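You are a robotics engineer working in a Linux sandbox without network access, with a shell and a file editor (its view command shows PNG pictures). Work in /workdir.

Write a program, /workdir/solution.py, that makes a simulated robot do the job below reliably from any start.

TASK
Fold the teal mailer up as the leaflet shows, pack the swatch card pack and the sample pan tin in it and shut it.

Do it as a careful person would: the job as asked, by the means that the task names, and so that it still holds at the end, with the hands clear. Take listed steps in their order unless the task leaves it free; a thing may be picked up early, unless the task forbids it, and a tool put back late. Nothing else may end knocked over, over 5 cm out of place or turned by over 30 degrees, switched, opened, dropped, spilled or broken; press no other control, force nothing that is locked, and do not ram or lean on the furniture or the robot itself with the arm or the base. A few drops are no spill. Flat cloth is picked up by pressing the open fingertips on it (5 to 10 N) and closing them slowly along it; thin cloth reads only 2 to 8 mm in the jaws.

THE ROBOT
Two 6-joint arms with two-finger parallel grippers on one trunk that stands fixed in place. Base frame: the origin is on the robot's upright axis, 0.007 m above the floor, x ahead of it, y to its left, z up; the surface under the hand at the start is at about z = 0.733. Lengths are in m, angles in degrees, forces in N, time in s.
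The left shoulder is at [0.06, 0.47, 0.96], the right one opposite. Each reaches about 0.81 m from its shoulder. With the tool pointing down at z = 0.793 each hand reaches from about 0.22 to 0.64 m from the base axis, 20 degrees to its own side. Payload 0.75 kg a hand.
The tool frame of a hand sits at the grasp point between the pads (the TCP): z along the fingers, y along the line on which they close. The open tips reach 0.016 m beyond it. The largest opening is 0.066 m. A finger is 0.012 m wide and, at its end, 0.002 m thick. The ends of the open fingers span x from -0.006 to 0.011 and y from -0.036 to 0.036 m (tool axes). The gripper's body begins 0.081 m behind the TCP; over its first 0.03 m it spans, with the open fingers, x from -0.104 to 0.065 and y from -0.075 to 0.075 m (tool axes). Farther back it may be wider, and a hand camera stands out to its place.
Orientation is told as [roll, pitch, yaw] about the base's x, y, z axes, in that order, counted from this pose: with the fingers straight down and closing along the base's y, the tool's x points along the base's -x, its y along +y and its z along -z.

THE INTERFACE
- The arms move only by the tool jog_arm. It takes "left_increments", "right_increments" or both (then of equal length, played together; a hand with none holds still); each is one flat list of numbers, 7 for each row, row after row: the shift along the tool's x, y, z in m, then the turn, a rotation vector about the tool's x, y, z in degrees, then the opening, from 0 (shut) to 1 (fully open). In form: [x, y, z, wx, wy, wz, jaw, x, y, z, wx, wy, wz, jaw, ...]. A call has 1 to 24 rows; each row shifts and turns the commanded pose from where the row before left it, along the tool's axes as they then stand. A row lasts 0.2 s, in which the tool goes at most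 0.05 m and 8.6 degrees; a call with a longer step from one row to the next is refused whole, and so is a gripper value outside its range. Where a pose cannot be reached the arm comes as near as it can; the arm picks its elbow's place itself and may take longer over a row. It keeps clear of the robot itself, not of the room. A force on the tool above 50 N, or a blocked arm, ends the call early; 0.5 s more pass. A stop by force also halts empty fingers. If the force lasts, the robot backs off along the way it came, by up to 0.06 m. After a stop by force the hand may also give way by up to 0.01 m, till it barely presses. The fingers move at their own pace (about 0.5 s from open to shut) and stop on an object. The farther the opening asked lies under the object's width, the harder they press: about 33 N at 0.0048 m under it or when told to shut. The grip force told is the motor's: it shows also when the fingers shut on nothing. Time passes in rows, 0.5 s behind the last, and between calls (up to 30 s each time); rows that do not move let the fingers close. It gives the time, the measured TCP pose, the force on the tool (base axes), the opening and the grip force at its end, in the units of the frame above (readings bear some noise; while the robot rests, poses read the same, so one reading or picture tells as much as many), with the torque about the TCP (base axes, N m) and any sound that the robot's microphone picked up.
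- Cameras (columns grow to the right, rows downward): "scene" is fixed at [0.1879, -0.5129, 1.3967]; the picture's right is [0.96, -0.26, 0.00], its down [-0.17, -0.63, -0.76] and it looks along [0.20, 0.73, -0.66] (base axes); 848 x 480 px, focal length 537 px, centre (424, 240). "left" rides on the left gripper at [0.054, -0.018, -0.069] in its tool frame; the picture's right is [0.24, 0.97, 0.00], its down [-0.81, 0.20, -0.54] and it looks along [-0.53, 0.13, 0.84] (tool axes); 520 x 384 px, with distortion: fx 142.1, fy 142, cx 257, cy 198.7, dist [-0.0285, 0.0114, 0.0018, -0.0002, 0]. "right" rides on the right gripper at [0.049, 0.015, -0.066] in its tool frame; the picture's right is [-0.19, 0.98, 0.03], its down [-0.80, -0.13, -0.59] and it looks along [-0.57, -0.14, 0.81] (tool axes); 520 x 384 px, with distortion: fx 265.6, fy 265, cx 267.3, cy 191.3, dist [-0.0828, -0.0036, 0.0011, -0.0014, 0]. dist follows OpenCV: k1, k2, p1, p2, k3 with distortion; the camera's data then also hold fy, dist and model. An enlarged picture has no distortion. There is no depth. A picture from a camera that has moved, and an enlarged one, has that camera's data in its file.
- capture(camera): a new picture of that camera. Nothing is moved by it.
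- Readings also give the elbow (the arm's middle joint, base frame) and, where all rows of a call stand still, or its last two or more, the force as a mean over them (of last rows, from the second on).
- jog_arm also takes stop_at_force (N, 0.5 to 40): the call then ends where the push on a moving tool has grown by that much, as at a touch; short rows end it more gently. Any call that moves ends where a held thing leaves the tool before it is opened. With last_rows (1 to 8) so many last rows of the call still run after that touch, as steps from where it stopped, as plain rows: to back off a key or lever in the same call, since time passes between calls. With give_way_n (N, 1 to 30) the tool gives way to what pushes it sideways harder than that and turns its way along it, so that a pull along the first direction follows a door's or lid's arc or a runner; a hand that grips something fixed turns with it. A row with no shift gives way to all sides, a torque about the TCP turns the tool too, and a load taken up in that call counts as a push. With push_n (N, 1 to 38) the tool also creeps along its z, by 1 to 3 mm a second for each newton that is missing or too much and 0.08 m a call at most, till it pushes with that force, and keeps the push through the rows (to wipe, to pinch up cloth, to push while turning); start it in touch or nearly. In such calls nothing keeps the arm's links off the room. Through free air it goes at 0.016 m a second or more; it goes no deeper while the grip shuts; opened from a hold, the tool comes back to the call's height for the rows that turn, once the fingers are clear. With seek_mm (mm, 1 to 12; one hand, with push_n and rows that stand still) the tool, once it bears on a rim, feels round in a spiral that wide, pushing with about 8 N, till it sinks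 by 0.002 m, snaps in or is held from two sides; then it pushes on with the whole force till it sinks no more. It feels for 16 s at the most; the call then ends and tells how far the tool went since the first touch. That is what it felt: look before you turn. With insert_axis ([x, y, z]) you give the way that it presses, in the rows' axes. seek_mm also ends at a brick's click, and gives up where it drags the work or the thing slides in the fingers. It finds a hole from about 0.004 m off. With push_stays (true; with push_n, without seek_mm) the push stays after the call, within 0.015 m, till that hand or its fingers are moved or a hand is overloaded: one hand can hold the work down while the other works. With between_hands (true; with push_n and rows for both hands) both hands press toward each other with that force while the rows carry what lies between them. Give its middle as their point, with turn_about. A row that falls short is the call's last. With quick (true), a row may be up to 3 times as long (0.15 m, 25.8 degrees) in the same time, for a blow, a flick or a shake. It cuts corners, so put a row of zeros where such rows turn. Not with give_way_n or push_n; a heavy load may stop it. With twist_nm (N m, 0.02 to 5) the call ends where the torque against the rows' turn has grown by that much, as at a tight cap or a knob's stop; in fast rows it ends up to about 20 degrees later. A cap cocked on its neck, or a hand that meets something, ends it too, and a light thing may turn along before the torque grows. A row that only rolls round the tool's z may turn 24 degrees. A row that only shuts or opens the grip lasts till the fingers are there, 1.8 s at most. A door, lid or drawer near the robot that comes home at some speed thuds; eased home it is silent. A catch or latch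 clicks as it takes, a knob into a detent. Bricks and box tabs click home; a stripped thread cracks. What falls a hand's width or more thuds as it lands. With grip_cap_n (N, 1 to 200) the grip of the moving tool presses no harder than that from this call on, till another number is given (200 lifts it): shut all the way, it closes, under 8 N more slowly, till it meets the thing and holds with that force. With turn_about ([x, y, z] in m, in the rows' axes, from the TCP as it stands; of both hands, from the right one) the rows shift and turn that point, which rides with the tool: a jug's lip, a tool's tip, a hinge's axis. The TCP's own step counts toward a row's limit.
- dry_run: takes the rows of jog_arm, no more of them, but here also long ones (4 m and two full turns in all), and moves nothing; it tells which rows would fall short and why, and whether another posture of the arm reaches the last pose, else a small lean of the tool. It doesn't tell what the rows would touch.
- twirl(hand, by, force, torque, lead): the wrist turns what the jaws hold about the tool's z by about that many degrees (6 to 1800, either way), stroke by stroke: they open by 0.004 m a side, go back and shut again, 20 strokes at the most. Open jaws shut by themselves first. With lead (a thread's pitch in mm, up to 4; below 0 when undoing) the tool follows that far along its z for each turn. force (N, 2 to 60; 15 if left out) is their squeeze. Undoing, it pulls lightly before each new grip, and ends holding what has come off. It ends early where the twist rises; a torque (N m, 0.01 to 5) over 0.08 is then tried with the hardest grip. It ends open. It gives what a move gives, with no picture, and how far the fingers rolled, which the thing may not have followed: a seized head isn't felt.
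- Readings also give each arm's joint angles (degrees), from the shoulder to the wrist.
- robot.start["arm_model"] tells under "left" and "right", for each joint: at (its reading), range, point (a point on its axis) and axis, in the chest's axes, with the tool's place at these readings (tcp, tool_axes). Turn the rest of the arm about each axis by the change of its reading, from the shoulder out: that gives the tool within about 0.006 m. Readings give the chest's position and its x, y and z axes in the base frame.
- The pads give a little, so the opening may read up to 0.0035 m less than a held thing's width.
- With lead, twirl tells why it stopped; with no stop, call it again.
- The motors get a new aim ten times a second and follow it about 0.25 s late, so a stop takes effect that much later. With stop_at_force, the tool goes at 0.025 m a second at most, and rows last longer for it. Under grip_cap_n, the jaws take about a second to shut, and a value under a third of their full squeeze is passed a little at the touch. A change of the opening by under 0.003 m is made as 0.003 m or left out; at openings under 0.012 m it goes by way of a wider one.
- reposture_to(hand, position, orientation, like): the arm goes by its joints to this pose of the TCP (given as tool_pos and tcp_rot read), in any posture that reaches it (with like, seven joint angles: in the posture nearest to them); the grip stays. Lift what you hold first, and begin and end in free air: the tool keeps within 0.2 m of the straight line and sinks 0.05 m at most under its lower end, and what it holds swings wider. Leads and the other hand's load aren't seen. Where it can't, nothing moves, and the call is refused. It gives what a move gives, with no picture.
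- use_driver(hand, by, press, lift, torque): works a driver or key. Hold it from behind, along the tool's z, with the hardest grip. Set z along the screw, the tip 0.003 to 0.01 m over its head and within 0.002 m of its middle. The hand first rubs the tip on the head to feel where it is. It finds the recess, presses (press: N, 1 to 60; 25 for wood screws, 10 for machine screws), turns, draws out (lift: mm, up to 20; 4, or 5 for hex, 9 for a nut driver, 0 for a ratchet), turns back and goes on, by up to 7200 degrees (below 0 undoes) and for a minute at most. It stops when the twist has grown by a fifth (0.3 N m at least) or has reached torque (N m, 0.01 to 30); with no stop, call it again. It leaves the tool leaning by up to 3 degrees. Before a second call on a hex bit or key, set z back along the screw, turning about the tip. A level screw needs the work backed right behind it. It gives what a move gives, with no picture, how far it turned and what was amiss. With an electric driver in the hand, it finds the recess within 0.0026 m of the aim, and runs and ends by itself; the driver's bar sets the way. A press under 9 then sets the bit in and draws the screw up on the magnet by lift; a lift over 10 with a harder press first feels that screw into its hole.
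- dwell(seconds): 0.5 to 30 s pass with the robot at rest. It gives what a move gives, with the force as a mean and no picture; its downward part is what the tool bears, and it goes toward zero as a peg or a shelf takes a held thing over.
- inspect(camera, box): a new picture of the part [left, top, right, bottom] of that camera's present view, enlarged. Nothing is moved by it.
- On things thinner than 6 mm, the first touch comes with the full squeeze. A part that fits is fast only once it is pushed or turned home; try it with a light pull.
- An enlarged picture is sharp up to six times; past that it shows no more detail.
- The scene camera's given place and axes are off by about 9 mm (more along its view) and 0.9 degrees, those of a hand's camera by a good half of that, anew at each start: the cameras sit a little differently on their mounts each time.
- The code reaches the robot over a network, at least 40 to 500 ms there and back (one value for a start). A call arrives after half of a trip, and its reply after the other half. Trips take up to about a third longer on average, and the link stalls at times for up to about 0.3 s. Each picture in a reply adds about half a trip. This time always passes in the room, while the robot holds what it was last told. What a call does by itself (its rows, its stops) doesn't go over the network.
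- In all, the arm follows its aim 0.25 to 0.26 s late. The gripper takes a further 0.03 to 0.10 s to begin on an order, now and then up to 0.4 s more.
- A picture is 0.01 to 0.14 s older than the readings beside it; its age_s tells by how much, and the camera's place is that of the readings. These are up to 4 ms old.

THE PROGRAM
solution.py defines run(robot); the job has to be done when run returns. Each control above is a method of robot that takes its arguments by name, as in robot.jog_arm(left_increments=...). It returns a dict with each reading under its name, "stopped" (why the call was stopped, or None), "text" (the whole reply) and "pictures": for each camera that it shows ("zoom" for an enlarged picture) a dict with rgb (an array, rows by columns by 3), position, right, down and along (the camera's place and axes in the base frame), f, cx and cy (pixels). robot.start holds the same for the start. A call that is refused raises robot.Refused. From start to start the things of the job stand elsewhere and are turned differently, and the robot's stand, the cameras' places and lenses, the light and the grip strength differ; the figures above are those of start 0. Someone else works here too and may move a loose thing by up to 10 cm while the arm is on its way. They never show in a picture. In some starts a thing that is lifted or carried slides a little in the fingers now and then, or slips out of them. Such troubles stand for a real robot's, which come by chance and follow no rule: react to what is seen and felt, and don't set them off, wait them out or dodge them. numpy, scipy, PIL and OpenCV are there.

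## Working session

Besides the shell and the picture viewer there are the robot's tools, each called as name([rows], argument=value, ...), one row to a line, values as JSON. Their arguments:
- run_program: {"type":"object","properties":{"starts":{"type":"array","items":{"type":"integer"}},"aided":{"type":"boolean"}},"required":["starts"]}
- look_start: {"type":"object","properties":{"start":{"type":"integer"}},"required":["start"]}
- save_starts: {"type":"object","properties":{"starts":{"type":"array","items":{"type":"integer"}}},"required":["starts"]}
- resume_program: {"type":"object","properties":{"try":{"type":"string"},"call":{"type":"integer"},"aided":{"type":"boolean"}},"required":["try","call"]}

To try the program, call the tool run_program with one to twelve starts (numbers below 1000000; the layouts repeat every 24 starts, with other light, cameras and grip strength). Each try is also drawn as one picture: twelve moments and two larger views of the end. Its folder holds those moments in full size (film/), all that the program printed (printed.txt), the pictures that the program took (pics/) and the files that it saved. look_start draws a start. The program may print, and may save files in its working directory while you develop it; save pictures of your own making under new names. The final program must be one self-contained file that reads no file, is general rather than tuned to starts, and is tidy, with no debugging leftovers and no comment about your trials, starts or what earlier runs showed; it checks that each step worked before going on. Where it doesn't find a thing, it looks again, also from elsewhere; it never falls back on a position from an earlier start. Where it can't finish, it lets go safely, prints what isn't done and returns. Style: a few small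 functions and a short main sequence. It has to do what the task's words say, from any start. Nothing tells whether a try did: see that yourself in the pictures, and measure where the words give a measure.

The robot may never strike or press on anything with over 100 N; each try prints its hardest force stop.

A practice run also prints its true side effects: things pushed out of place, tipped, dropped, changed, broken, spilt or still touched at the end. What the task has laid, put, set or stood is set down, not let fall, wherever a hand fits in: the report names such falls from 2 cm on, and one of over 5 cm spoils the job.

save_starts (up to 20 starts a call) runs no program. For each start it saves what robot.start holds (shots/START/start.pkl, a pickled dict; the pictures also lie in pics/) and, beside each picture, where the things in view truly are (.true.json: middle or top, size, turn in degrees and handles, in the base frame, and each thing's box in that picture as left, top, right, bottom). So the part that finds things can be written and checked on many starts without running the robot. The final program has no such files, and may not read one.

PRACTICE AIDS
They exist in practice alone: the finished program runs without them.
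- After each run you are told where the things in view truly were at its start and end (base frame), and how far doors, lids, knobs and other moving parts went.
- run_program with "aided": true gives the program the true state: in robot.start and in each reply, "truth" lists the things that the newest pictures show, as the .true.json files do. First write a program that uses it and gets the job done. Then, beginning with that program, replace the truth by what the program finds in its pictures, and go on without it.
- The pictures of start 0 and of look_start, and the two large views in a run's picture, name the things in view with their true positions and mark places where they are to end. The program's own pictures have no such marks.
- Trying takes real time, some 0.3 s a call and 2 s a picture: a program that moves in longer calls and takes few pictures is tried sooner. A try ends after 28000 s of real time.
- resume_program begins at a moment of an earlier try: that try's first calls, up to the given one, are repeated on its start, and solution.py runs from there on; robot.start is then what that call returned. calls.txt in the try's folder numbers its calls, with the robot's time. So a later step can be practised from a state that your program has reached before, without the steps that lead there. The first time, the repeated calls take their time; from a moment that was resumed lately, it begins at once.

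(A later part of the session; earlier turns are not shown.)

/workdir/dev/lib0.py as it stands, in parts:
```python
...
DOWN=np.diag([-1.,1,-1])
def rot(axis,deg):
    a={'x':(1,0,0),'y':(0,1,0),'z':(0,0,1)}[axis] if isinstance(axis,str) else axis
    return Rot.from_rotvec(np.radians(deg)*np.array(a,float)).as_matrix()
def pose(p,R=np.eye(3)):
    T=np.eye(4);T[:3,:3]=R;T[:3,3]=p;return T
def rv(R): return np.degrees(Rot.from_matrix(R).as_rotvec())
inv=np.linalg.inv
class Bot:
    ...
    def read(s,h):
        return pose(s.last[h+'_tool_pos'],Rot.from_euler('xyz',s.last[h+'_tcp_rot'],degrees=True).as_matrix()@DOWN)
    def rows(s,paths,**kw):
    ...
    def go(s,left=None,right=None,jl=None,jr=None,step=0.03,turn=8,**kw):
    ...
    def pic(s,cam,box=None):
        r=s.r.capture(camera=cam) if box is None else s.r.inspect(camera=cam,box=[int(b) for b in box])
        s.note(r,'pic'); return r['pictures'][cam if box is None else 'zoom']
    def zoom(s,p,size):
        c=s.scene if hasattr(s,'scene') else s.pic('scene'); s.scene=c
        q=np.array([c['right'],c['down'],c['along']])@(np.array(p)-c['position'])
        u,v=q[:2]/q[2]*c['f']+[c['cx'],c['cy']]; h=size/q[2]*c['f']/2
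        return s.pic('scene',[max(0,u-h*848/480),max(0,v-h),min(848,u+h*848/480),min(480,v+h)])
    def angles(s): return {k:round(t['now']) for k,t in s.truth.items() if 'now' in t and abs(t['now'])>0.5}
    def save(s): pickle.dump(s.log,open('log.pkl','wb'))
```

run_program(starts=[23], aided=true)

```text
start 23: the program ran to its end; ended at 38 s after 33 calls; force stops 0; side effects: none; picture: runs/004_start23/film.png
truly, at the start (base frame, m): teal mailer middle [0.37, 0.098, 0.749], turned -97.0 degrees; swatch card pack middle [0.332, -0.267, 0.756], turned 110.0 degrees; teal mailer inside top [0.374, 0.097, 0.751], turned -97.0 degrees; sample pan tin middle [0.589, 0.262, 0.758], turned -125.0 degrees; teal mailer right inner wall middle [0.349, -0.077, 0.749], turned to -0.0 degrees (shut 90.0, open 0.0); teal mailer right wall top middle [0.353, -0.046, 0.749], turned to -0.0 degrees (shut 90.0, open 0.0); teal mailer right outer wall middle [0.357, -0.014, 0.749], turned to -0.0 degrees (shut 90.0, open 0.0); teal mailer right front ear middle [0.279, 0.005, 0.749], turned to -0.0 degrees (shut 90.0, open 0.0); teal mailer right back ear middle [0.436, -0.013, 0.749], turned to 0.0 degrees (shut 90.0, open 0.0); teal mailer right lid wing middle [0.518, -0.013, 0.749], turned to 0.0 degrees (shut 90.0, open 0.0); teal mailer left front ear middle [0.303, 0.209, 0.749], turned to -0.0 degrees (shut 90.0, open 0.0); teal mailer front wall middle [0.29, 0.107, 0.749], turned to -0.0 degrees (shut 90.0, open 0.0); teal mailer back wall middle [0.45, 0.088, 0.749], turned to -0.0 degrees (shut 90.0, open 0.0); teal mailer left outer wall middle [0.383, 0.21, 0.749], turned to -0.0 degrees (shut 90.0, open 0.0); teal mailer left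 wall top middle [0.387, 0.242, 0.749], turned to -0.0 degrees (shut 90.0, open 0.0); teal mailer left inner wall middle [0.391, 0.273, 0.749], turned to -0.0 degrees (shut 90.0, open 0.0)
truly, at the end (base frame, m): teal mailer middle [0.37, 0.098, 0.749], turned -97.0 degrees; swatch card pack middle [0.332, -0.267, 0.756], turned 110.0 degrees; teal mailer inside top [0.374, 0.097, 0.751], turned -97.0 degrees; sample pan tin middle [0.589, 0.262, 0.758], turned -125.0 degrees; teal mailer back wall middle [0.45, 0.088, 0.749], turned to -0.0 degrees (shut 90.0, open 0.0); teal mailer left back ear middle [0.461, 0.19, 0.749], turned to 0.0 degrees (shut 90.0, open 0.0); teal mailer left outer wall middle [0.383, 0.21, 0.749], turned to -0.0 degrees (shut 90.0, open 0.0); teal mailer lid middle [0.528, 0.079, 0.749], turned to -0.0 degrees (shut 90.0, open 0.0); teal mailer left lid wing middle [0.54, 0.171, 0.749], turned to 0.0 degrees (shut 90.0, open 0.0); teal mailer left wall top middle [0.387, 0.242, 0.749], turned to -0.0 degrees (shut 90.0, open 0.0); teal mailer left inner wall middle [0.391, 0.273, 0.749], turned to -0.0 degrees (shut 90.0, open 0.0); teal mailer front wall middle [0.29, 0.107, 0.749], turned to -0.0 degrees (shut 90.0, open 0.0); teal mailer left front ear middle [0.303, 0.209, 0.749], turned to -0.0 degrees (shut 90.0, open 0.0); teal mailer right back ear middle [0.436, -0.013, 0.749], turned to 0.0 degrees (shut 90.0, open 0.0); teal mailer right outer wall middle [0.357, -0.014, 0.749], turned to -0.0 degrees (shut 90.0, open 0.0); teal mailer right lid wing middle [0.518, -0.013, 0.749], turned to 0.0 degrees (shut 90.0, open 0.0)
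truly, parts that move: teal mailer right inner wall turns from 90 (shut) to 0 (open) degrees: -0 at the start, -0 to -0 on the way, -0 at the end; teal mailer right wall top turns from 90 (shut) to 0 (open) degrees: -0 at the start, -0 to -0 on the way, -0 at the end; teal mailer right outer wall turns from 90 (shut) to 0 (open) degrees: -0 at the start, -0 to -0 on the way, -0 at the end; teal mailer right front ear turns from 90 (shut) to 0 (open) degrees: -0 at the start, -0 to -0 on the way, -0 at the end; teal mailer right back ear turns from 90 (shut) to 0 (open) degrees: 0 at the start, 0 to 0 on the way, 0 at the end; teal mailer right lid wing turns from 90 (shut) to 0 (open) degrees: 0 at the start, 0 to 0 on the way, 0 at the end; teal mailer left front ear turns from 90 (shut) to 0 (open) degrees: -0 at the start, -0 to -0 on the way, -0 at the end; teal mailer front wall turns from 90 (shut) to 0 (open) degrees: -0 at the start, -0 to -0 on the way, -0 at the end
.8 10.7] deg [ 0.5 -0.3  0.2] F [1.0, 1.7, 2.9] w 0.066
[0, 0, 0.002] right t 8.6 pos [ 0.4011 -0.0982  0.8599] err mm [1.1 1.8 7.9] deg [ 0.5 -0.3  0.2] F [-1.3, -0.4, 2.0] w 0.066
[0, 0, 0.002] right t 9.6 pos [ 0.4011 -0.0982  0.8599] err mm [1.1 1.8 5.9] deg [ 0.5 -0.3  0.2] F [-0.9, -1.3, 0.7] w 0.066
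[0, 0, 0.002] right t 10.6 pos [ 0.4001 -0.0991  0.8597] err mm [0.1 0.9 3.7] deg [ 0.3 -0.1  0.2] F [-4.6, -5.4, -0.5] w 0.066
[0, 0, 0.002] right t 11.7 pos [ 0.3998 -0.0994  0.8596] err mm [-0.2  0.6  1.6] deg [0.1 0.1 0.2] F [-4.9, -4.1, 0.0] w 0.066
[0, 0, 0.02] right t 12.8 pos [ 0.397  -0.1022  0.8653] err mm [ -3.   -2.2 -12.7] deg [-1.1  1.2  0.2] F [-2.1, -1.2, -3.6] w 0.066
[0, 0.002, 0] right t 13.7 pos [ 0.3985 -0.1006  0.8687] err mm [-1.5 -2.6 -9.3] deg [-0.9  1.   0.2] F [-3.7, -2.8, -2.4] w 0.066
[0, 0.002, 0] right t 14.8 pos [ 0.3997 -0.0993  0.8711] err mm [-0.3 -3.3 -6.9] deg [-0.7  0.9  0.2] F [-3.8, -4.1, -1.6] w 0.066
[0, 0.002, 0] right t 15.7 pos [ 0.3998 -0.0974  0.8731] err mm [-0.2 -3.4 -4.9] deg [-0.6  0.7  0.2] F [-4.5, -4.8, -2.2] w 0.066
[0, 0.05, 0] right t 17.0 pos [ 0.3999 -0.0453  0.8833] err mm [-0.1 -1.3  5.3] deg [ 0.4 -0.1  0.2] F [-8.7, -10.7, -1.2] w 0.066
[0, -0.002, 0] right t 18.0 pos [ 0.4    -0.0445  0.8837] err mm [0.  1.5 5.7] deg [ 0.4 -0.1  0.1] F [0.1, -0.3, 1.7] w 0.066
[0, -0.002, 0] right t 19.0 pos [ 0.3994 -0.0452  0.8819] err mm [-0.6  2.8  3.9] deg [0.2 0.  0.1] F [2.2, 4.6, 2.5] w 0.066
[0, -0.002, 0] right t 19.9 pos [ 0.3989 -0.0476  0.8772] err mm [-1.1  2.4 -0.8] deg [-0.1  0.3  0.1] F [4.3, 6.1, 1.4] w 0.066
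[0, -0.05, 0] right t 21.2 pos [ 0.3983 -0.099   0.8661] err mm [ -1.7   1.  -11.9] deg [-1.1  1.2  0. ] F [9.4, 8.4, -1.2] w 0.066
[0.05, 0, 0] right t 22.4 pos [ 0.4466 -0.0992  0.8825] err mm [-3.4  0.8  4.5] deg [ 0.4 -0.1  0.1] F [-9.4, -8.7, -1.5] w 0.066
[-0.05, 0, 0] right t 23.6 pos [ 0.4007 -0.1018  0.8658] err mm [  0.7  -1.8 -12.2] deg [-1.1  1.2  0.2] F [8.4, 9.1, -1.3] w 0.066
look right t 27.1 pos [0.4413 0.1314 0.9474] err mm [ -4.6 -21.1  -3.6] deg [-3.3 -2.4  6.9] F [-3.5, -4.4, 1.2] w 0.066
[51.8, 64.5, 0.0, 14.5, 23.8, 63.9, 141.0]
look right t 32.2 pos [0.4404 0.13   0.9174] err mm [ -5.5 -22.5 -33.6] deg [ -9.8 -38.4  45.2] F [9.8, 12.4, -1.6] w 0.0658
[51.8, 63.9, 0.0, 20.8, 24.5, 60.5, 175.6]
look right t 34.0 pos [0.4391 0.1294 0.9173] err mm [ -6.8 -23.1 -33.7] deg [ -16.  -101.8  107.4] F [11.7, 15.2, -1.1] w 0.0658
[51.8, 62.3, 0.0, 24.1, 25.3, 58.8, 175.7]
```

```bash
cd /workdir && head -c 2600 runs/004_start23/printed.txt; ls runs/004_start23 runs/004_start23/pics | head -40; cat > dev/mont.py <<'E'
import sys,cv2,numpy as np
out,cols,w=sys.argv[1],int(sys.argv[2]),int(sys.argv[3]); ims=[]
for f in sys.argv[4:]:
    im=cv2.imread(f); im=cv2.resize(im,(w,int(im.shape[0]*w/im.shape[1])),interpolation=cv2.INTER_AREA if w<im.shape[1] else cv2.INTER_CUBIC)
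    im=(255*(im/255.)**0.75).astype(np.uint8)
    cv2.putText(im,f.split('/')[-1][:-4],(3,14),0,.5,(0,0,255),1); ims.append(im)
h=max(i.shape[0] for i in ims); R=-(-len(ims)//cols); M=np.zeros((R*h,cols*w,3),np.uint8)
for k,im in enumerate(ims): M[k//cols*h:k//cols*h+im.shape[0],k%cols*w:k%cols*w+w]=im
cv2.imwrite(out,M)
E
python3 dev/mont.py view/m.png 2 800 $(ls runs/004_start23/pics/*zoom.png | head -4)
```

```text
t: 3.9
left_tool_pos: [0.1975, 0.6159, 1.0466]
left_tcp_rot: [-1.4, 0.1, 0.0]
left_force: [-4.8, -3.8, -3.8]
left_moment: [-0.12, 0.17, -0.01]
left_gripper_width: 0.066
left_grip_force: 0.0
left_joint angles: [-47.5, -29.5, 0.0, 120.3, 0.8, 90.3, -47.6]
left_elbow: [-0.0048, 0.3988, 1.2498]
right_tool_pos: [0.3979, -0.1006, 0.9527]
right_tcp_rot: [0.1, 0.1, 0.2]
right_force: [-8.0, -8.2, -2.3]
right_moment: [-0.01, -0.01, 0.0]
right_gripper_width: 0.066
right_grip_force: 0.0
right_joint angles: [47.5, 30.3, 0.0, 66.7, 0.2, 83.1, 47.2]
right_elbow: [0.1971, -0.3209, 1.1889]
left joints allow a turn about the tool's z of: [120.0, -220.0]
right joints allow a turn about the tool's z of: [120.0, -220.0]
chest position: [0.0, 0.0001, 0.96]
chest axes: [[1.0, 0.0, 0.0], [0.0, 1.0, 0.0], [0.0, 0.0, 1.0]]
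dict_keys(['stopped', 'text', 't', 'left_tool_pos', 'left_tcp_rot', 'left_force', 'left_moment', 'left_gripper_width', 'left_grip_force', 'left_joint angles', 'left_elbow', 'right_tool_pos', 'right_tcp_rot', 'right_force', 'right_moment', 'right_gripper_width', 'right_grip_force', 'right_joint angles', 'right_elbow', "left joints allow a turn about the tool's z of", "right joints allow a turn about the tool's z of", 'chest position', 'chest axes', 'truth', 'pictures']) dict_keys([])
 right t 3.9 pos [ 0.3979 -0.1006  0.9527] err mm [-2.1 -0.6  2.7] deg [0.1 0.1 0.2] F [-8.0, -8.2, -2.3] w 0.066
 left t 3.9 pos [0.1975 0.6159 1.0466] err mm [-2.5 -4.1 -3.4] deg [-1.4  0.1  0. ] F [-4.8, -3.8, -3.8] w 0.066
zero right t 5.0 pos [ 0.398  -0.1006  0.9526] err mm [-2.  -0.6  2.6] deg [0.1 0.1 0.2] F [-8.3, -7.3, -2.2] w 0.066
zero right t 6.0 pos [ 0.398  -0.1006  0.9526] err mm [-2.  -0.6  2.6] deg [0.1 0.1 0.2] F [-6.7, -8.7, -2.0] w 0.066
[0, 0, -0.1] right t 7.6 pos [ 0.4012 -0.0982  0.8607] err mm [ 1.2  1.8 10.7] deg [ 0.5 -0.3  0.2] F [1.0, 1.7, 2.9] w 0.066
[0, 0, 0.002] right t 8.6 pos [ 0.4011 -0.0982  0.8599] err mm [1.1 1.8 7.9] deg [ 0.5 -0.3  0.2] F [-1.3, -0.4, 2.0] w 0.066
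[0, 0, 0.002] right t 9.6 pos [ 0.4011 -0.0982  0.8599] err mm [1.1 1.8 5.9] deg [ 0.5 -0.3  0.2] F [-0.9, -1.3, 0.7] w 0.066
[0, 0, 0.002] right t 10.6 pos [ 0.4001 -0.0991  0.8597] err mm [0.1 0.9 3.7] deg [ 0.3 -0.1  0.2] F [-4.6, -5.4, -0.5] w 0.066
[0, 0, 0.002] right t 11.7 pos [ 0.3998 -0.0994  0.8596] err mm [-0.2  0.6  1.6] deg [0.1 0.1 0.2] F [-4.9, -4.1, 0.0] w 0.066
[0, 0, 0.02] right t 12.8 pos [ 0.397  -0.1022  0.8653] err mm [ -3.   -2.2 -12.7] deg [-1.1  1.2  0.2] F [-2.1, -1.2, -3.6] w 0.066
[0, 0.002, 0] right t 13.7 pos [ 0.3985 -0.1006  0.8687] err mm [-1.5 -2.6runs/004_start23:
calls.txt
film
film.png
log.pkl
pics
printed.txt
solution.py

runs/004_start23/pics:
000_left.json
000_left.png
000_right.json
000_right.png
000_scene.json
000_scene.png
025_zoom.json
025_zoom.png
028_zoom.json
028_zoom.png
029_zoom.json
029_zoom.png
031_zoom.json
031_zoom.png
032_zoom.json
032_zoom.png
035_zoom.json
035_zoom.png
037_zoom.json
037_zoom.png
038_zoom.json
038_zoom.png
039_right.json
039_right.png
```

View /workdir/view/m.png

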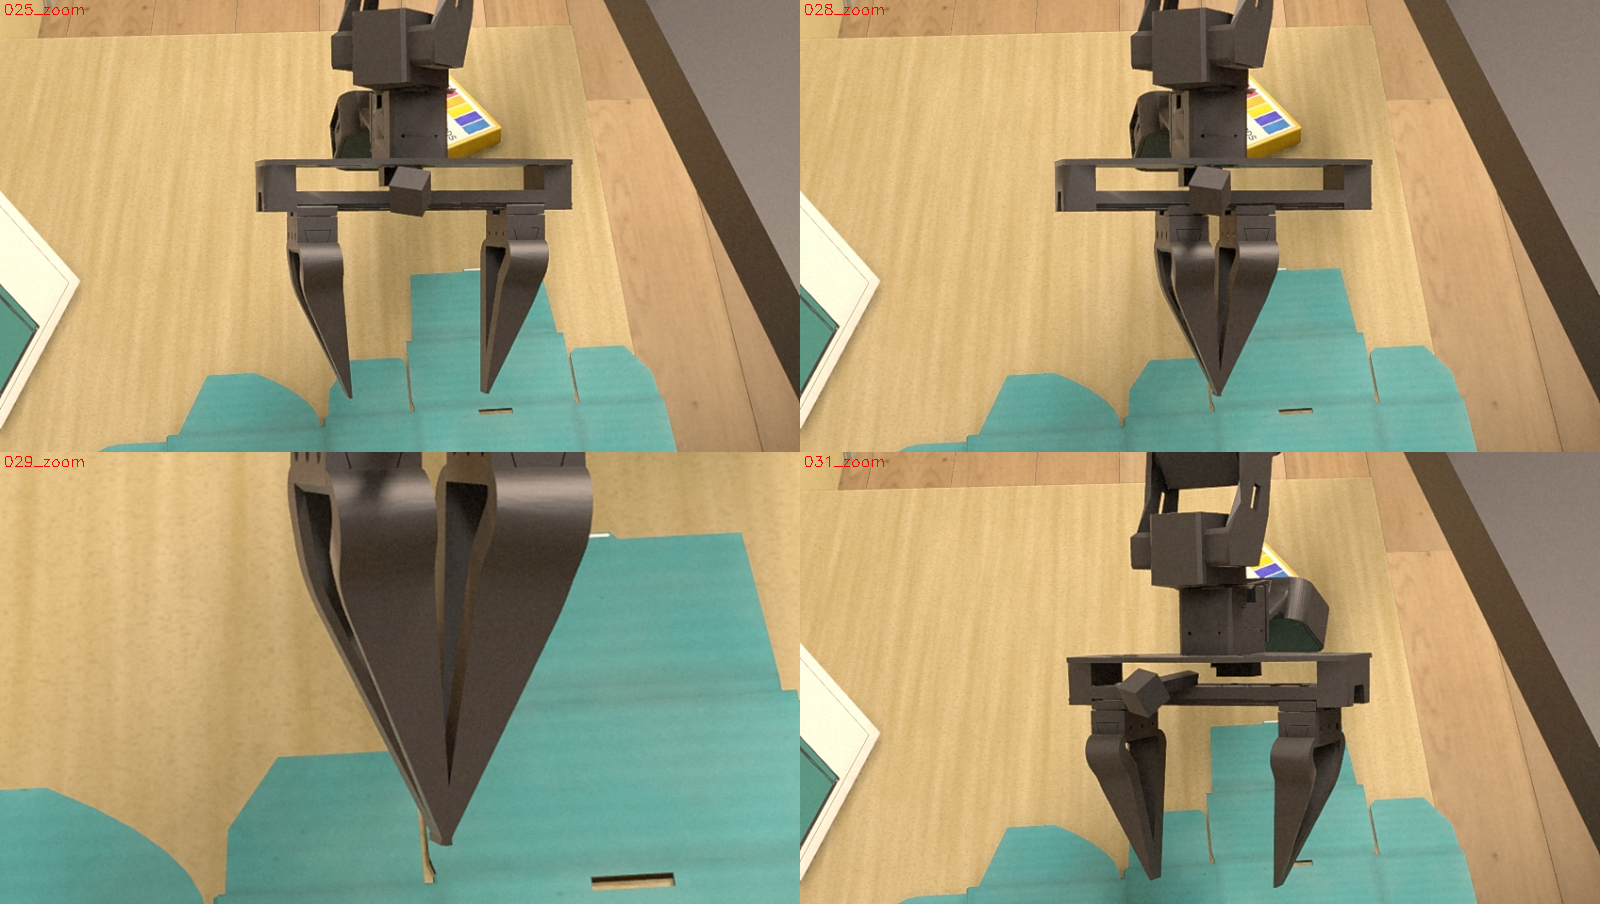

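```bash
cd /workdir && cat >> dev/lib0.py <<'E'
SIDE={'left':1,'right':-1}
UPPER=np.hypot(.05955,.3); KINK=np.degrees(np.arctan2(.05955,.3)); FORE=.3; HAND=.1997
FLANGE=np.array([[0,0,1.],[0,1,0],[-1,0,0]])
def fk(h,q,links=False):
    s=-SIDE[h]; S=np.array([.06,.47*SIDE[h],.96])
    R=rot('z',s*q[0])@rot('y',q[1]); E=S+R@[.05955,0,.3]
    R=R@rot('y',q[2]-90); W=E+R[:,0]*FORE
    R=R@rot('x',s*q[3])@rot('y',q[4])@rot('x',s*q[5])
    T=pose(W+R[:,0]*HAND,R@FLANGE)
    return (T,S,E,W) if links else T
def ik(h,T,near=None):
    s=-SIDE[h]; d=T[:3,3]-T[:3,2]*HAND-[.06,.47*SIDE[h],.96]
    az=np.degrees(np.arctan2(d[1],d[0])); r=np.hypot(d[0],d[1]); L=min(np.linalg.norm(d),UPPER+FORE-1e-6)
    a=np.degrees(np.arccos((UPPER**2+L*L-FORE**2)/(2*UPPER*L))); b=np.degrees(np.arccos((FORE**2+L*L-UPPER**2)/(2*FORE*L)))
    el=np.degrees(np.arctan2(d[2],r)); q1=90-el-a-KINK; pitch=b-el
    R=(rot('z',az)@rot('y',pitch)).T@T[:3,:3]@FLANGE.T
    q4=np.degrees(np.arccos(np.clip(R[0,0],-1,1))); q3=np.degrees(np.arctan2(R[1,0],-R[2,0])); q5=np.degrees(np.arctan2(R[0,1],R[0,2]))
    return np.array([s*az,q1,pitch+90-q1,s*q3,q4,s*q5])
def joints(r,h): return np.delete(r[h+'_joint angles'],2)
E
cat > dev/a1.py <<'E'
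import sys; sys.path.insert(0,'dev')
from lib0 import *
np.set_printoptions(precision=2)
L=pickle.load(open(sys.argv[1]+'/log.pkl','rb'))
for r in L:
    if 't' not in r: continue
    for h in ['right']:
        q=joints(r,h); M=pose(r[h+'_tool_pos'],Rot.from_euler('xyz',r[h+'_tcp_rot'],degrees=True).as_matrix()@DOWN)
        print(r['t'],ik(h,r['cmd'][h]),ik(h,M)-ik(h,r['cmd'][h]),(ik(h,M)-q).round(1))
print(ik('left',r['cmd']['left']),joints(L[1],'left'))
print([r['text'] for r in L if r['tag']=='jog'][-1][-700:])
E
python3 dev/a1.py runs/004_start23
```

```text
0.0 [52.57 20.34 77.53  0.09 82.83 52.56] [0. 0. 0. 0. 0. 0.] [ 0.1 -0.1  0.  -0.  -0.1  0.2]
3.9 [47.42 30.82 66.35  0.   82.83 47.42] [ 0.07 -0.5   0.33  0.14  0.17 -0.14] [-0.   0.  -0.  -0.1 -0.1  0.1]
5.0 [47.42 30.82 66.35  0.   82.83 47.42] [ 0.07 -0.48  0.31  0.14  0.16 -0.15] [-0.   0.  -0.  -0.1 -0.1  0.1]
6.0 [47.42 30.82 66.35  0.   82.83 47.42] [ 0.07 -0.48  0.31  0.14  0.16 -0.15] [-0.   0.  -0.  -0.1 -0.1  0.1]
7.6 [47.42 36.41 76.42  0.   67.17 47.42] [-0.01 -0.8  -0.75  0.13  0.98 -0.26] [ 0.   0.  -0.  -0.1 -0.   0.1]
8.6 [47.42 36.25 76.29  0.   67.46 47.42] [-0.   -0.6  -0.55  0.13  0.57 -0.25] [ 0.   0.1 -0.1 -0.1  0.   0.1]
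9.6 [47.42 36.09 76.17  0.   67.74 47.42] [-0.   -0.44 -0.42  0.13  0.29 -0.25] [ 0.   0.1 -0.1 -0.1  0.   0.1]
10.6 [47.42 35.94 76.04  0.   68.03 47.42] [ 0.01 -0.34 -0.15  0.14  0.2  -0.24] [ 0.   0.   0.1 -0.1 -0.1  0.1]
11.7 [47.42 35.78 75.9   0.   68.32 47.42] [ 0.01 -0.07 -0.21  0.15  0.27 -0.25] [ 0.   0.1 -0.1 -0.   0.1  0.1]
12.8 [47.42 34.34 74.4   0.   71.25 47.42] [ 0.03  1.29  0.29  0.14  0.04 -0.23] [ 0.   0.   0.1 -0.1 -0.1  0.1]
13.7 [47.57 34.64 73.88  0.   71.48 47.57] [-0.12  0.99  0.13  0.13  0.22 -0.37] [ 0.1  0.   0.  -0.1 -0.1  0.1]
14.8 [47.73 34.93 73.36  0.   71.71 47.73] [-0.3   0.73  0.1   0.19  0.29 -0.57] [ 0.   0.1 -0.  -0.   0.   0.1]
15.7 [47.88 35.23 72.83  0.   71.94 47.88] [-0.29  0.44  0.21  0.11  0.27 -0.52] [-0.   0.1 -0.1 -0.1  0.   0.2]
17.0 [51.41 43.8  57.27  0.   78.93 51.41] [-0.14 -0.87  0.57  0.18 -0.08 -0.37] [-0.  0.  0. -0. -0.  0.]
18.0 [51.27 43.41 58.    0.   78.59 51.27] [ 0.04 -0.31 -0.53  0.18  0.47 -0.1 ] [ 0.  -0.   0.1 -0.  -0.   0.1]
19.0 [51.14 43.02 58.72  0.   78.26 51.14] [ 0.19  0.12 -0.98  0.13  0.71  0.06] [ 0.   0.   0.  -0.1 -0.   0.1]
19.9 [51.01 42.63 59.43  0.   77.94 51.01] [ 0.19  0.56 -0.88  0.17  0.59  0.05] [-0.   0.1 -0.1 -0.   0.   0.1]
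21.2 [47.42 34.34 74.4   0.   71.25 47.42] [ 0.16  1.87 -0.92  0.15  0.67  0.1 ] [-0.   0.  -0.  -0.   0.   0.1]
22.4 [43.49 41.95 60.68  0.   77.37 43.49] [ 0.23 -0.99  0.93  0.23 -0.29  0.08] [ 0. -0.  0.  0. -0. -0.]
23.6 [47.42 34.34 74.4   0.   71.25 47.42] [-0.25  1.81 -0.74  0.13  0.56 -0.5 ] [-0.   0.1 -0.  -0.1  0.   0. ]
27.1 [ 53.2   66.58  11.44  21.6   60.37 150.26] [-1.39 -2.1   3.24  2.15  3.46 -9.23] [ 0.  -0.   0.2 -0.1 -0.1  0. ]
29.1 [ 53.2   66.58  11.44  21.6   60.37 150.26] [-1.41 -1.17  1.4   2.08  3.98 -8.94] [-0.   0.4 -0.9 -0.1  0.4  0.2]
32.2 [  53.2    66.58   11.44   21.59   60.37 -119.73] [ -1.38  -2.5    9.02   2.77   0.37 295.55] [ 0.   0.2 -0.3 -0.1  0.2  0.2]
34.0 [ 53.2   66.58  11.44  21.59  60.37 -29.72] [ -1.41  -4.23  12.62   3.65  -1.48 205.42] [-0.   0.1 -0.  -0.1  0.1 -0. ]
36.0 [ 53.2   66.58  11.44  21.59  60.37 -29.72] [ -1.44  -4.62  13.31   4.1   -1.79 205.01] [-0.   0.3 -0.5 -0.   0.3  0.1]
[-46.97 -29.29 119.49  -0.    89.79 -46.97] [-47.5 -29.5 120.3   0.8  90.3 -47.6]
an force: [-2.88, -4.11, -3.32]
left_moment: [-0.11, 0.17, 0.0]
left_gripper_width: 0.066
left_grip_force: 0.1
left_joint angles: [-47.9, -29.4, 0.0, 120.2, 0.8, 90.2, -47.9]
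left_elbow: [-0.004, 0.399, 1.251]
right_tool_pos: [0.4384, 0.1295, 0.9184]
right_tcp_rot: [-27.8, 33.5, -138.7]
right_force: [12.4, 15.8, -1.2]
right_mean force: [10.01, 12.6, -1.04]
right_moment: [-0.21, 0.11, 0.1]
right_gripper_width: 0.0
right_grip_force: 25.6
right_joint angles: [51.8, 61.7, 0.0, 25.2, 25.7, 58.3, 175.2]
right_elbow: [0.2409, -0.24, 1.05]
right joints allow a turn about the tool's z of: [0.0, -350.0]
chest position: [0.0, 0.0001, 0.96]
chest axes: [[1.0, 0.0, 0.0], [0.0, 1.0, 0.0], [0.0, 0.0, 1.0]]
```

```bash
cd /workdir && cat dev/lib0.py - > solution.py <<'E'
def run(robot):
    b=Bot(robot); rng=np.random.default_rng(1)
    b.go(left=pose([.38,.2,.95],DOWN),right=pose([.38,-.2,.95],DOWN))
    b.rows({h:[(b.cmd[h],1)]*2 for h in SIDE})
    for i in range(36):
        G={h:pose(np.array([.38,.19*s,.88])+rng.uniform(-1,1,3)*[.06,.05,.05],rot('x',-s*rng.uniform(-5,35))@rot('y',rng.uniform(-20,15))@rot('z',rng.uniform(-30,30))@DOWN) for h,s in SIDE.items()}
        b.go(**G,step=[.01,.03][i%2],turn=[3,8][i%2])
        b.rows({h:[(b.cmd[h],1)]*2 for h in SIDE})
    b.save()
E
```

```text
(no output)
```

run_program(starts=[23,10,20], aided=true)

```text
start 23: the program ran to its end; ended at 148 s after 74 calls; force stops 0; side effects: none; picture: runs/005_start23/film.png
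truly, at the start (base frame, m): teal mailer middle [0.37, 0.098, 0.749], turned -97.0 degrees; swatch card pack middle [0.332, -0.267, 0.756], turned 110.0 degrees; teal mailer inside top [0.374, 0.097, 0.751], turned -97.0 degrees; sample pan tin middle [0.589, 0.262, 0.758], turned -125.0 degrees; teal mailer right inner wall middle [0.349, -0.077, 0.749], turned to -0.0 degrees (shut 90.0, open 0.0); teal mailer right wall top middle [0.353, -0.046, 0.749], turned to -0.0 degrees (shut 90.0, open 0.0); teal mailer right outer wall middle [0.357, -0.014, 0.749], turned to -0.0 degrees (shut 90.0, open 0.0); teal mailer right front ear middle [0.279, 0.005, 0.749], turned to -0.0 degrees (shut 90.0, open 0.0); teal mailer right back ear middle [0.436, -0.013, 0.749], turned to 0.0 degrees (shut 90.0, open 0.0); teal mailer right lid wing middle [0.518, -0.013, 0.749], turned to 0.0 degrees (shut 90.0, open 0.0); teal mailer left front ear middle [0.303, 0.209, 0.749], turned to -0.0 degrees (shut 90.0, open 0.0); teal mailer front wall middle [0.29, 0.107, 0.749], turned to -0.0 degrees (shut 90.0, open 0.0); teal mailer back wall middle [0.45, 0.088, 0.749], turned to -0.0 degrees (shut 90.0, open 0.0); teal mailer left outer wall middle [0.383, 0.21, 0.749], turned to -0.0 degrees (shut 90.0, open 0.0); teal mailer left wall top middle [0.387, 0.242, 0.749], turned to -0.0 degrees (shut 90.0, open 0.0); teal mailer left inner wall middle [0.391, 0.273, 0.749], turned to -0.0 degrees (shut 90.0, open 0.0)
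truly, at the end (base frame, m): teal mailer middle [0.37, 0.098, 0.749], turned -97.0 degrees; swatch card pack middle [0.332, -0.267, 0.756], turned 110.0 degrees; teal mailer inside top [0.374, 0.097, 0.751], turned -97.0 degrees; sample pan tin middle [0.589, 0.262, 0.758], turned -125.0 degrees; teal mailer left outer wall middle [0.383, 0.21, 0.749], turned to -0.0 degrees (shut 90.0, open 0.0); teal mailer left back ear middle [0.461, 0.19, 0.749], turned to 0.0 degrees (shut 90.0, open 0.0); teal mailer left wall top middle [0.387, 0.242, 0.749], turned to -0.0 degrees (shut 90.0, open 0.0); teal mailer left inner wall middle [0.391, 0.273, 0.749], turned to -0.0 degrees (shut 90.0, open 0.0); teal mailer left front ear middle [0.303, 0.209, 0.749], turned to -0.0 degrees (shut 90.0, open 0.0); teal mailer back wall middle [0.45, 0.088, 0.749], turned to -0.0 degrees (shut 90.0, open 0.0); teal mailer front wall middle [0.29, 0.107, 0.749], turned to -0.0 degrees (shut 90.0, open 0.0); teal mailer left lid wing middle [0.54, 0.171, 0.749], turned to 0.0 degrees (shut 90.0, open 0.0); teal mailer right inner wall middle [0.349, -0.077, 0.749], turned to -0.0 degrees (shut 90.0, open 0.0); teal mailer lid middle [0.528, 0.079, 0.749], turned to -0.0 degrees (shut 90.0, open 0.0); teal mailer right wall top middle [0.353, -0.046, 0.749], turned to -0.0 degrees (shut 90.0, open 0.0); teal mailer right back ear middle [0.436, -0.013, 0.749], turned to 0.0 degrees (shut 90.0, open 0.0)
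truly, parts that move: teal mailer right inner wall turns from 90 (shut) to 0 (open) degrees: -0 at the start, -0 to -0 on the way, -0 at the end; teal mailer right wall top turns from 90 (shut) to 0 (open) degrees: -0 at the start, -0 to -0 on the way, -0 at the end; teal mailer right outer wall turns from 90 (shut) to 0 (open) degrees: -0 at the start, -0 to -0 on the way, -0 at the end; teal mailer right front ear turns from 90 (shut) to 0 (open) degrees: -0 at the start, -0 to -0 on the way, -0 at the end; teal mailer right back ear turns from 90 (shut) to 0 (open) degrees: 0 at the start, 0 to 0 on the way, 0 at the end; teal mailer right lid wing turns from 90 (shut) to 0 (open) degrees: 0 at the start, 0 to 0 on the way, 0 at the end; teal mailer left front ear turns from 90 (shut) to 0 (open) degrees: -0 at the start, -0 to -0 on the way, -0 at the end; teal mailer front wall turns from 90 (shut) to 0 (open) degrees: -0 at the start, -0 to -0 on the way, -0 at the end

start 10: the program ran to its end; ended at 139 s after 74 calls; force stops 0; side effects: none; picture: runs/005_start10/film.png
truly, at the start (base frame, m): teal mailer middle [0.31, -0.201, 0.735], turned -111.0 degrees; swatch card pack middle [0.302, -0.486, 0.742], turned -29.0 degrees; teal mailer inside top [0.314, -0.202, 0.736], turned -111.0 degrees; sample pan tin middle [0.345, 0.137, 0.743], turned 31.0 degrees; teal mailer left front ear middle [0.272, -0.077, 0.735], turned to -0.0 degrees (shut 90.0, open 0.0); teal mailer left inner wall middle [0.373, -0.036, 0.735], turned to -0.0 degrees (shut 90.0, open 0.0); teal mailer left wall top middle [0.361, -0.065, 0.735], turned to -0.0 degrees (shut 90.0, open 0.0); teal mailer left outer wall middle [0.35, -0.096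, 0.735], turned to -0.0 degrees (shut 90.0, open 0.0); teal mailer front wall middle [0.235, -0.173, 0.735], turned to 0.0 degrees (shut 90.0, open 0.0); teal mailer left back ear middle [0.42, -0.133, 0.735], turned to 0.0 degrees (shut 90.0, open 0.0); teal mailer right inner wall middle [0.248, -0.366, 0.735], turned to -0.0 degrees (shut 90.0, open 0.0); teal mailer right wall top middle [0.259, -0.336, 0.735], turned to -0.0 degrees (shut 90.0, open 0.0); teal mailer right outer wall middle [0.271, -0.306, 0.735], turned to -0.0 degrees (shut 90.0, open 0.0); teal mailer right back ear middle [0.348, -0.325, 0.735], turned to 0.0 degrees (shut 90.0, open 0.0); teal mailer back wall middle [0.386, -0.229, 0.735], turned to -0.0 degrees (shut 90.0, open 0.0); teal mailer right front ear middle [0.2, -0.269, 0.735], turned to -0.0 degrees (shut 90.0, open 0.0)
truly, at the end (base frame, m): teal mailer middle [0.31, -0.201, 0.735], turned -111.0 degrees; swatch card pack middle [0.302, -0.486, 0.742], turned -29.0 degrees; teal mailer inside top [0.314, -0.202, 0.736], turned -111.0 degrees; sample pan tin middle [0.345, 0.137, 0.743], turned 31.0 degrees; teal mailer back wall middle [0.386, -0.229, 0.735], turned to -0.0 degrees (shut 90.0, open 0.0); teal mailer left back ear middle [0.42, -0.133, 0.735], turned to 0.0 degrees (shut 90.0, open 0.0); teal mailer left outer wall middle [0.35, -0.096, 0.735], turned to -0.0 degrees (shut 90.0, open 0.0); teal mailer front wall middle [0.235, -0.173, 0.735], turned to 0.0 degrees (shut 90.0, open 0.0); teal mailer right back ear middle [0.348, -0.325, 0.735], turned to 0.0 degrees (shut 90.0, open 0.0); teal mailer lid middle [0.46, -0.257, 0.735], turned to -0.0 degrees (shut 90.0, open 0.0); teal mailer right outer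 wall middle [0.271, -0.306, 0.735], turned to -0.0 degrees (shut 90.0, open 0.0); teal mailer left wall top middle [0.361, -0.065, 0.735], turned to -0.0 degrees (shut 90.0, open 0.0); teal mailer left lid wing middle [0.493, -0.17, 0.735], turned to 0.0 degrees (shut 90.0, open 0.0); teal mailer left front ear middle [0.272, -0.077, 0.735], turned to -0.0 degrees (shut 90.0, open 0.0); teal mailer right lid wing middle [0.427, -0.344, 0.735], turned to 0.0 degrees (shut 90.0, open 0.0); teal mailer right wall top middle [0.259, -0.336, 0.735], turned to -0.0 degrees (shut 90.0, open 0.0)
truly, parts that move: teal mailer left front ear turns from 90 (shut) to 0 (open) degrees: -0 at the start, -0 to -0 on the way, -0 at the end; teal mailer left inner wall turns from 90 (shut) to 0 (open) degrees: -0 at the start, -0 to -0 on the way, -0 at the end; teal mailer left wall top turns from 90 (shut) to 0 (open) degrees: -0 at the start, -0 to -0 on the way, -0 at the end; teal mailer left outer wall turns from 90 (shut) to 0 (open) degrees: -0 at the start, -0 to -0 on the way, -0 at the end; teal mailer front wall turns from 90 (shut) to 0 (open) degrees: 0 at the start, 0 to 0 on the way, 0 at the end; teal mailer left back ear turns from 90 (shut) to 0 (open) degrees: 0 at the start, 0 to 0 on the way, 0 at the end; teal mailer right inner wall turns from 90 (shut) to 0 (open) degrees: -0 at the start, -0 to -0 on the way, -0 at the end; teal mailer right wall top turns from 90 (shut) to 0 (open) degrees: -0 at the start, -0 to -0 on the way, -0 at the end

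start 20: the program ran to its end; ended at 131 s after 74 calls; force stops 0; side effects: none; picture: runs/005_start20/film.png
truly, at the start (base frame, m): teal mailer middle [0.377, 0.059, 0.745], turned -113.0 degrees; swatch card pack middle [0.409, -0.2, 0.752], turned -25.0 degrees; teal mailer inside top [0.381, 0.058, 0.746], turned -113.0 degrees; sample pan tin middle [0.305, 0.296, 0.752], turned -145.0 degrees; teal mailer left front ear middle [0.344, 0.184, 0.745], turned to -0.0 degrees (shut 90.0, open 0.0); teal mailer left outer wall middle [0.421, 0.163, 0.745], turned to -0.0 degrees (shut 90.0, open 0.0); teal mailer left wall top middle [0.434, 0.193, 0.745], turned to -0.0 degrees (shut 90.0, open 0.0); teal mailer left inner wall middle [0.446, 0.221, 0.745], turned to -0.0 degrees (shut 90.0, open 0.0); teal mailer front wall middle [0.303, 0.091, 0.745], turned to 0.0 degrees (shut 90.0, open 0.0); teal mailer right inner wall middle [0.308, -0.103, 0.745], turned to -0.0 degrees (shut 90.0, open 0.0); teal mailer right wall top middle [0.32, -0.074, 0.745], turned to -0.0 degrees (shut 90.0, open 0.0); teal mailer left back ear middle [0.49, 0.122, 0.745], turned to 0.0 degrees (shut 90.0, open 0.0); teal mailer right outer wall middle [0.333, -0.044, 0.745], turned to -0.0 degrees (shut 90.0, open 0.0); teal mailer right back ear middle [0.41, -0.066, 0.745], turned to 0.0 degrees (shut 90.0, open 0.0); teal mailer right front ear middle [0.264, -0.004, 0.745], turned to -0.0 degrees (shut 90.0, open 0.0); teal mailer back wall middle [0.451, 0.028, 0.745], turned to -0.0 degrees (shut 90.0, open 0.0)
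truly, at the end (base frame, m): teal mailer middle [0.377, 0.059, 0.745], turned -113.0 degrees; swatch card pack middle [0.409, -0.2, 0.752], turned -25.0 degrees; teal mailer inside top [0.381, 0.058, 0.746], turned -113.0 degrees; sample pan tin middle [0.305, 0.296, 0.752], turned -145.0 degrees; teal mailer left outer wall middle [0.421, 0.163, 0.745], turned to -0.0 degrees (shut 90.0, open 0.0); teal mailer left wall top middle [0.434, 0.193, 0.745], turned to -0.0 degrees (shut 90.0, open 0.0); teal mailer left front ear middle [0.344, 0.184, 0.745], turned to -0.0 degrees (shut 90.0, open 0.0); teal mailer left inner wall middle [0.446, 0.221, 0.745], turned to -0.0 degrees (shut 90.0, open 0.0); teal mailer left back ear middle [0.49, 0.122, 0.745], turned to 0.0 degrees (shut 90.0, open 0.0); teal mailer right inner wall middle [0.308, -0.103, 0.745], turned to -0.0 degrees (shut 90.0, open 0.0); teal mailer front wall middle [0.303, 0.091, 0.745], turned to 0.0 degrees (shut 90.0, open 0.0); teal mailer right wall top middle [0.32, -0.074, 0.745], turned to -0.0 degrees (shut 90.0, open 0.0); teal mailer back wall middle [0.451, 0.028, 0.745], turned to -0.0 degrees (shut 90.0, open 0.0); teal mailer right back ear middle [0.41, -0.066, 0.745], turned to 0.0 degrees (shut 90.0, open 0.0); teal mailer right outer wall middle [0.333, -0.044, 0.745], turned to -0.0 degrees (shut 90.0, open 0.0); teal mailer left lid wing middle [0.56, 0.082, 0.745], turned to 0.0 degrees (shut 90.0, open 0.0)
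truly, parts that move: teal mailer left front ear turns from 90 (shut) to 0 (open) degrees: -0 at the start, -0 to -0 on the way, -0 at the end; teal mailer left outer wall turns from 90 (shut) to 0 (open) degrees: -0 at the start, -0 to -0 on the way, -0 at the end; teal mailer left wall top turns from 90 (shut) to 0 (open) degrees: -0 at the start, -0 to -0 on the way, -0 at the end; teal mailer left inner wall turns from 90 (shut) to 0 (open) degrees: -0 at the start, -0 to -0 on the way, -0 at the end; teal mailer front wall turns from 90 (shut) to 0 (open) degrees: 0 at the start, 0 to 0 on the way, 0 at the end; teal mailer right inner wall turns from 90 (shut) to 0 (open) degrees: -0 at the start, -0 to -0 on the way, -0 at the end; teal mailer right wall top turns from 90 (shut) to 0 (open) degrees: -0 at the start, -0 to -0 on the way, -0 at the end; teal mailer left back ear turns from 90 (shut) to 0 (open) degrees: 0 at the start, 0 to 0 on the way, 0 at the end
```

```bash
cd /workdir && cat > dev/a2.py <<'E'
import sys; sys.path.insert(0,'dev')
from lib0 import *
np.set_printoptions(precision=2)
for d in sys.argv[1:]:
  L=[r for r in pickle.load(open(d+'/log.pkl','rb')) if 't' in r]
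  for h in SIDE:
    Q=np.array([ik(h,pose(r[h+'_tool_pos'],Rot.from_euler('xyz',r[h+'_tcp_rot'],degrees=True).as_matrix()@DOWN)) for r in L])
    C=np.array([ik(h,r['cmd'][h]) for r in L])
    E=[];V=[];E1=[];D=[]
    for k in range(3,len(L)-1,2):
        A,B=L[k-1]['cmd'][h],L[k]['cmd'][h]
        M=pose(B[:3,3]+(A[:3,3]-B[:3,3])*.1,B[:3,:3]@Rot.from_rotvec(np.radians(.1*rv(B[:3,:3].T@A[:3,:3]))).as_matrix())
        V.append((C[k]-ik(h,M))*10);E.append(Q[k+1]-C[k+1]);E1.append(Q[k+1]-Q[k]);D.append(C[k])
    E,V,E1,D=map(np.array,(E,V,E1,D))
    print(d,h)
    o=''
    for j in range(6):
        m=abs(V[:,j])>3; sl=np.arange(len(V))%2==0
        X=np.c_[np.ones(len(V)),-np.sign(V[:,j])*sl,-np.sign(V[:,j])*~sl][m]; c=np.linalg.lstsq(X,E[m,j],rcond=None)[0]
        o+=f' j{j} {c} sd {np.std(X@c-E[m,j]):.2f} set {np.abs(E1[m,j]).mean():.2f}'+('\n' if j==2 else '')
    print(o)
print(np.c_[V[:,1:3],E[:,1:3],E1[:,1:3]][:20])
E
python3 dev/a2.py runs/005_start*
```

```text
runs/005_start10 left
 j0 [-0.03  0.19  0.15] sd 0.09 set 0.06 j1 [-0.06  0.84  0.89] sd 0.25 set 0.09 j2 [0.41 0.47 0.44] sd 0.16 set 0.11
 j3 [ 1.09 -0.06 -0.21] sd 0.39 set 0.27 j4 [-0.11  0.26  0.32] sd 0.25 set 0.12 j5 [-0.57  0.08  0.08] sd 0.42 set 0.19
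runs/005_start10 right
 j0 [-0.    0.14  0.13] sd 0.09 set 0.05 j1 [0.61 0.76 0.81] sd 0.22 set 0.07 j2 [-0.07  0.4   0.4 ] sd 0.22 set 0.12
 j3 [-0.29  0.08  0.28] sd 0.32 set 0.14 j4 [0.24 0.22 0.18] sd 0.20 set 0.14 j5 [0.5  0.15 0.25] sd 0.42 set 0.12
runs/005_start20 left
 j0 [0.1  0.13 0.16] sd 0.12 set 0.05 j1 [0.26 0.97 1.02] sd 0.32 set 0.09 j2 [0.14 0.4  0.38] sd 0.19 set 0.13
 j3 [ 0.05 -0.03 -0.03] sd 0.41 set 0.18 j4 [-0.17  0.27  0.21] sd 0.20 set 0.14 j5 [0.23 0.   0.23] sd 0.53 set 0.13
runs/005_start20 right
 j0 [-0.05  0.15  0.22] sd 0.15 set 0.04 j1 [0.18 0.94 0.95] sd 0.27 set 0.07 j2 [0.14 0.55 0.47] sd 0.28 set 0.10
 j3 [0.51 0.02 0.1 ] sd 0.23 set 0.12 j4 [0.07 0.27 0.24] sd 0.22 set 0.10 j5 [-0.18  0.01  0.28] sd 0.42 set 0.09
runs/005_start23 left
 j0 [0.01 0.16 0.12] sd 0.14 set 0.05 j1 [0.17 0.9  0.83] sd 0.24 set 0.06 j2 [0.18 0.47 0.51] sd 0.18 set 0.09
 j3 [ 0.41 -0.04 -0.  ] sd 0.27 set 0.22 j4 [-0.1   0.17  0.34] sd 0.19 set 0.09 j5 [-0.05  0.04  0.06] sd 0.34 set 0.14
runs/005_start23 right
 j0 [-0.05  0.18  0.17] sd 0.12 set 0.06 j1 [0.23 0.9  0.88] sd 0.24 set 0.06 j2 [-0.09  0.39  0.37] sd 0.24 set 0.11
 j3 [0.4  0.21 0.22] sd 0.25 set 0.13 j4 [0.23 0.24 0.14] sd 0.23 set 0.13 j5 [0.01 0.17 0.38] sd 0.36 set 0.12
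[[ 15.5  -12.26  -0.55   0.18   0.05  -0.05]
 [-20.01  24.67   0.8    0.05  -0.05   0.09]
 [  6.5    0.35  -0.8   -0.42   0.05  -0.05]
 [  1.69  -9.27  -0.86   0.6   -0.02  -0.03]
 [ -2.66  10.61   1.2   -0.17   0.02  -0.  ]
 [ -1.39   9.16   0.78  -0.14  -0.14   0.11]
 [ 37.84 -61.32  -0.56   0.02   0.1   -0.19]
 [-10.39  25.5    1.44  -0.48  -0.13   0.31]
 [  4.26 -14.01  -0.76   0.44   0.03  -0.01]
 [ -0.73  11.55   1.36  -0.39  -0.04   0.19]
 [ -9.01  16.56   1.16  -0.44  -0.03   0.11]
 [ 10.62 -10.25  -0.64   0.4    0.09  -0.03]
 [  0.83  -1.09   1.16  -0.32  -0.01   0.01]
 [  5.78 -17.24  -0.55   0.05   0.11  -0.25]
 [  7.13   5.38  -0.68  -0.66  -0.01   0.01]
 [ -0.03 -16.43   1.66   0.16   0.01  -0.24]
 [ -9.31  18.86   1.42  -0.81  -0.03   0.07]
 [  1.19   4.33   1.16  -0.82   0.03   0.05]
 [  1.     9.09   0.94  -0.69  -0.01   0.05]
 [ 25.74 -50.1   -0.46   0.28   0.3   -0.52]]
```

```bash
cd /workdir && cat >> dev/lib0.py <<'E'
BAND=np.array([.16,.9,.45,.05,.24,.1]); SAG=np.array([0,.25,.1,0,0,0])
def unit(v): v=np.array(v,float); return v/np.linalg.norm(v)
def frame(z,y):
    z=unit(z); x=unit(np.cross(y,z)); return np.c_[x,np.cross(z,x),z]
class Bot2(Bot):
    def __init__(s,robot):
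        super().__init__(robot)
        if robot.start['t']<.01:
            for h in SIDE: s.cmd[h][:3,:3]=DOWN
            s.scene=robot.start['pictures']['scene']
        s.aim={h:s.cmd[h].copy() for h in SIDE}; s.dir={h:np.zeros(6) for h in SIDE}
    def play(s,paths,**kw):
        P={}
        for h,p in paths.items():
            q0=ik(h,s.aim[h]); P[h]=[]
            for T,j in p:
                q=ik(h,T); s.dir[h]=np.clip(s.dir[h]+(q-q0)/.1,-1,1); q0=q
                P[h].append((fk(h,q+BAND*s.dir[h]-SAG),j)); s.aim[h]=T
        return s.rows(P,**kw)
    def go(s,left=None,right=None,jl=None,jr=None,step=0.025,turn=6,**kw):
        g={h:(T if T is not None else s.aim[h],j if j is not None else s.jaw[h]) for h,T,j in(('left',left,jl),('right',right,jr)) if T is not None or j is not None}
        n=1
        for h,(T,j) in g.items():
            D=inv(s.aim[h])@T; n=max(n,int(np.ceil(max(np.linalg.norm(D[:3,3])/step,np.linalg.norm(rv(D[:3,:3]))/turn))))
        P={}
        for h,(T,j) in g.items():
            A=s.aim[h]; w=rv(A[:3,:3].T@T[:3,:3])
            P[h]=[(pose(A[:3,3]+(T[:3,3]-A[:3,3])*k/n,A[:3,:3]@Rot.from_rotvec(np.radians(w*k/n)).as_matrix()),j) for k in range(1,n+1)]
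        return s.play(P,**kw)
    def box(s):
        t=s.truth['teal mailer']; c=np.array(t['centre']); s.B=pose(c-[0,0,.0015],rot('z',t['yaw'])); return c,t['yaw'],t['tilt']
    def at(s,p,R,tip=(0,0,16)):
        return s.B@pose(np.array(p)/1000,R)@pose(-np.array(tip)/1000)
    def rep(s,h,tip=(0,0,16),tag=''):
        f=lambda T:((inv(s.B)@T@pose(np.array(tip)/1000))[:3,3]*1000).round(1)
        t=s.truth['teal mailer']
        print(tag,h[0],'aim',f(s.aim[h]),'read',f(s.read(h)),'F',(s.B[:3,:3].T@s.last[h+'_force']).round(0),'box',((inv(s.B)@[*t['centre'],1])[:3]*1000).round(0),t['yaw'],t['tilt'],s.angles())
E
cat dev/lib0.py - > solution.py <<'E'
def run(robot):
    b=Bot2(robot); b.box()
    RL=frame([.3,0,-1],[-1,0,0]); RR=frame([-1.2,0,-1],[-1,0,0]); tip=(0,-35,16)
    b.go(left=b.at([-30,0,60],RL),right=b.at([225,-25,60],RR,tip),jl=0,jr=1)
    b.go(left=b.at([-30,0,15],RL),right=b.at([225,-25,15],RR,tip))
    for z in (10,5,0,-5,-10,-15):
        b.go(left=b.at([-30,0,z],RL),right=b.at([225,-25,z],RR,tip)); b.rep('left'); b.rep('right',tip)
    p=b.at([200,-25,16],np.eye(3))[:3,3]
    b.zoom(p,.12); b.pic('right')
    for x in range(220,170,-5):
        b.go(right=b.at([x,-25,-10],RR,tip),step=.002); b.rep('right',tip)
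        if x in(200,175): b.zoom(p,.12); b.pic('right')
    print(len(b.last['truth']))
    b.save()
E
```

```text
(no output)
```

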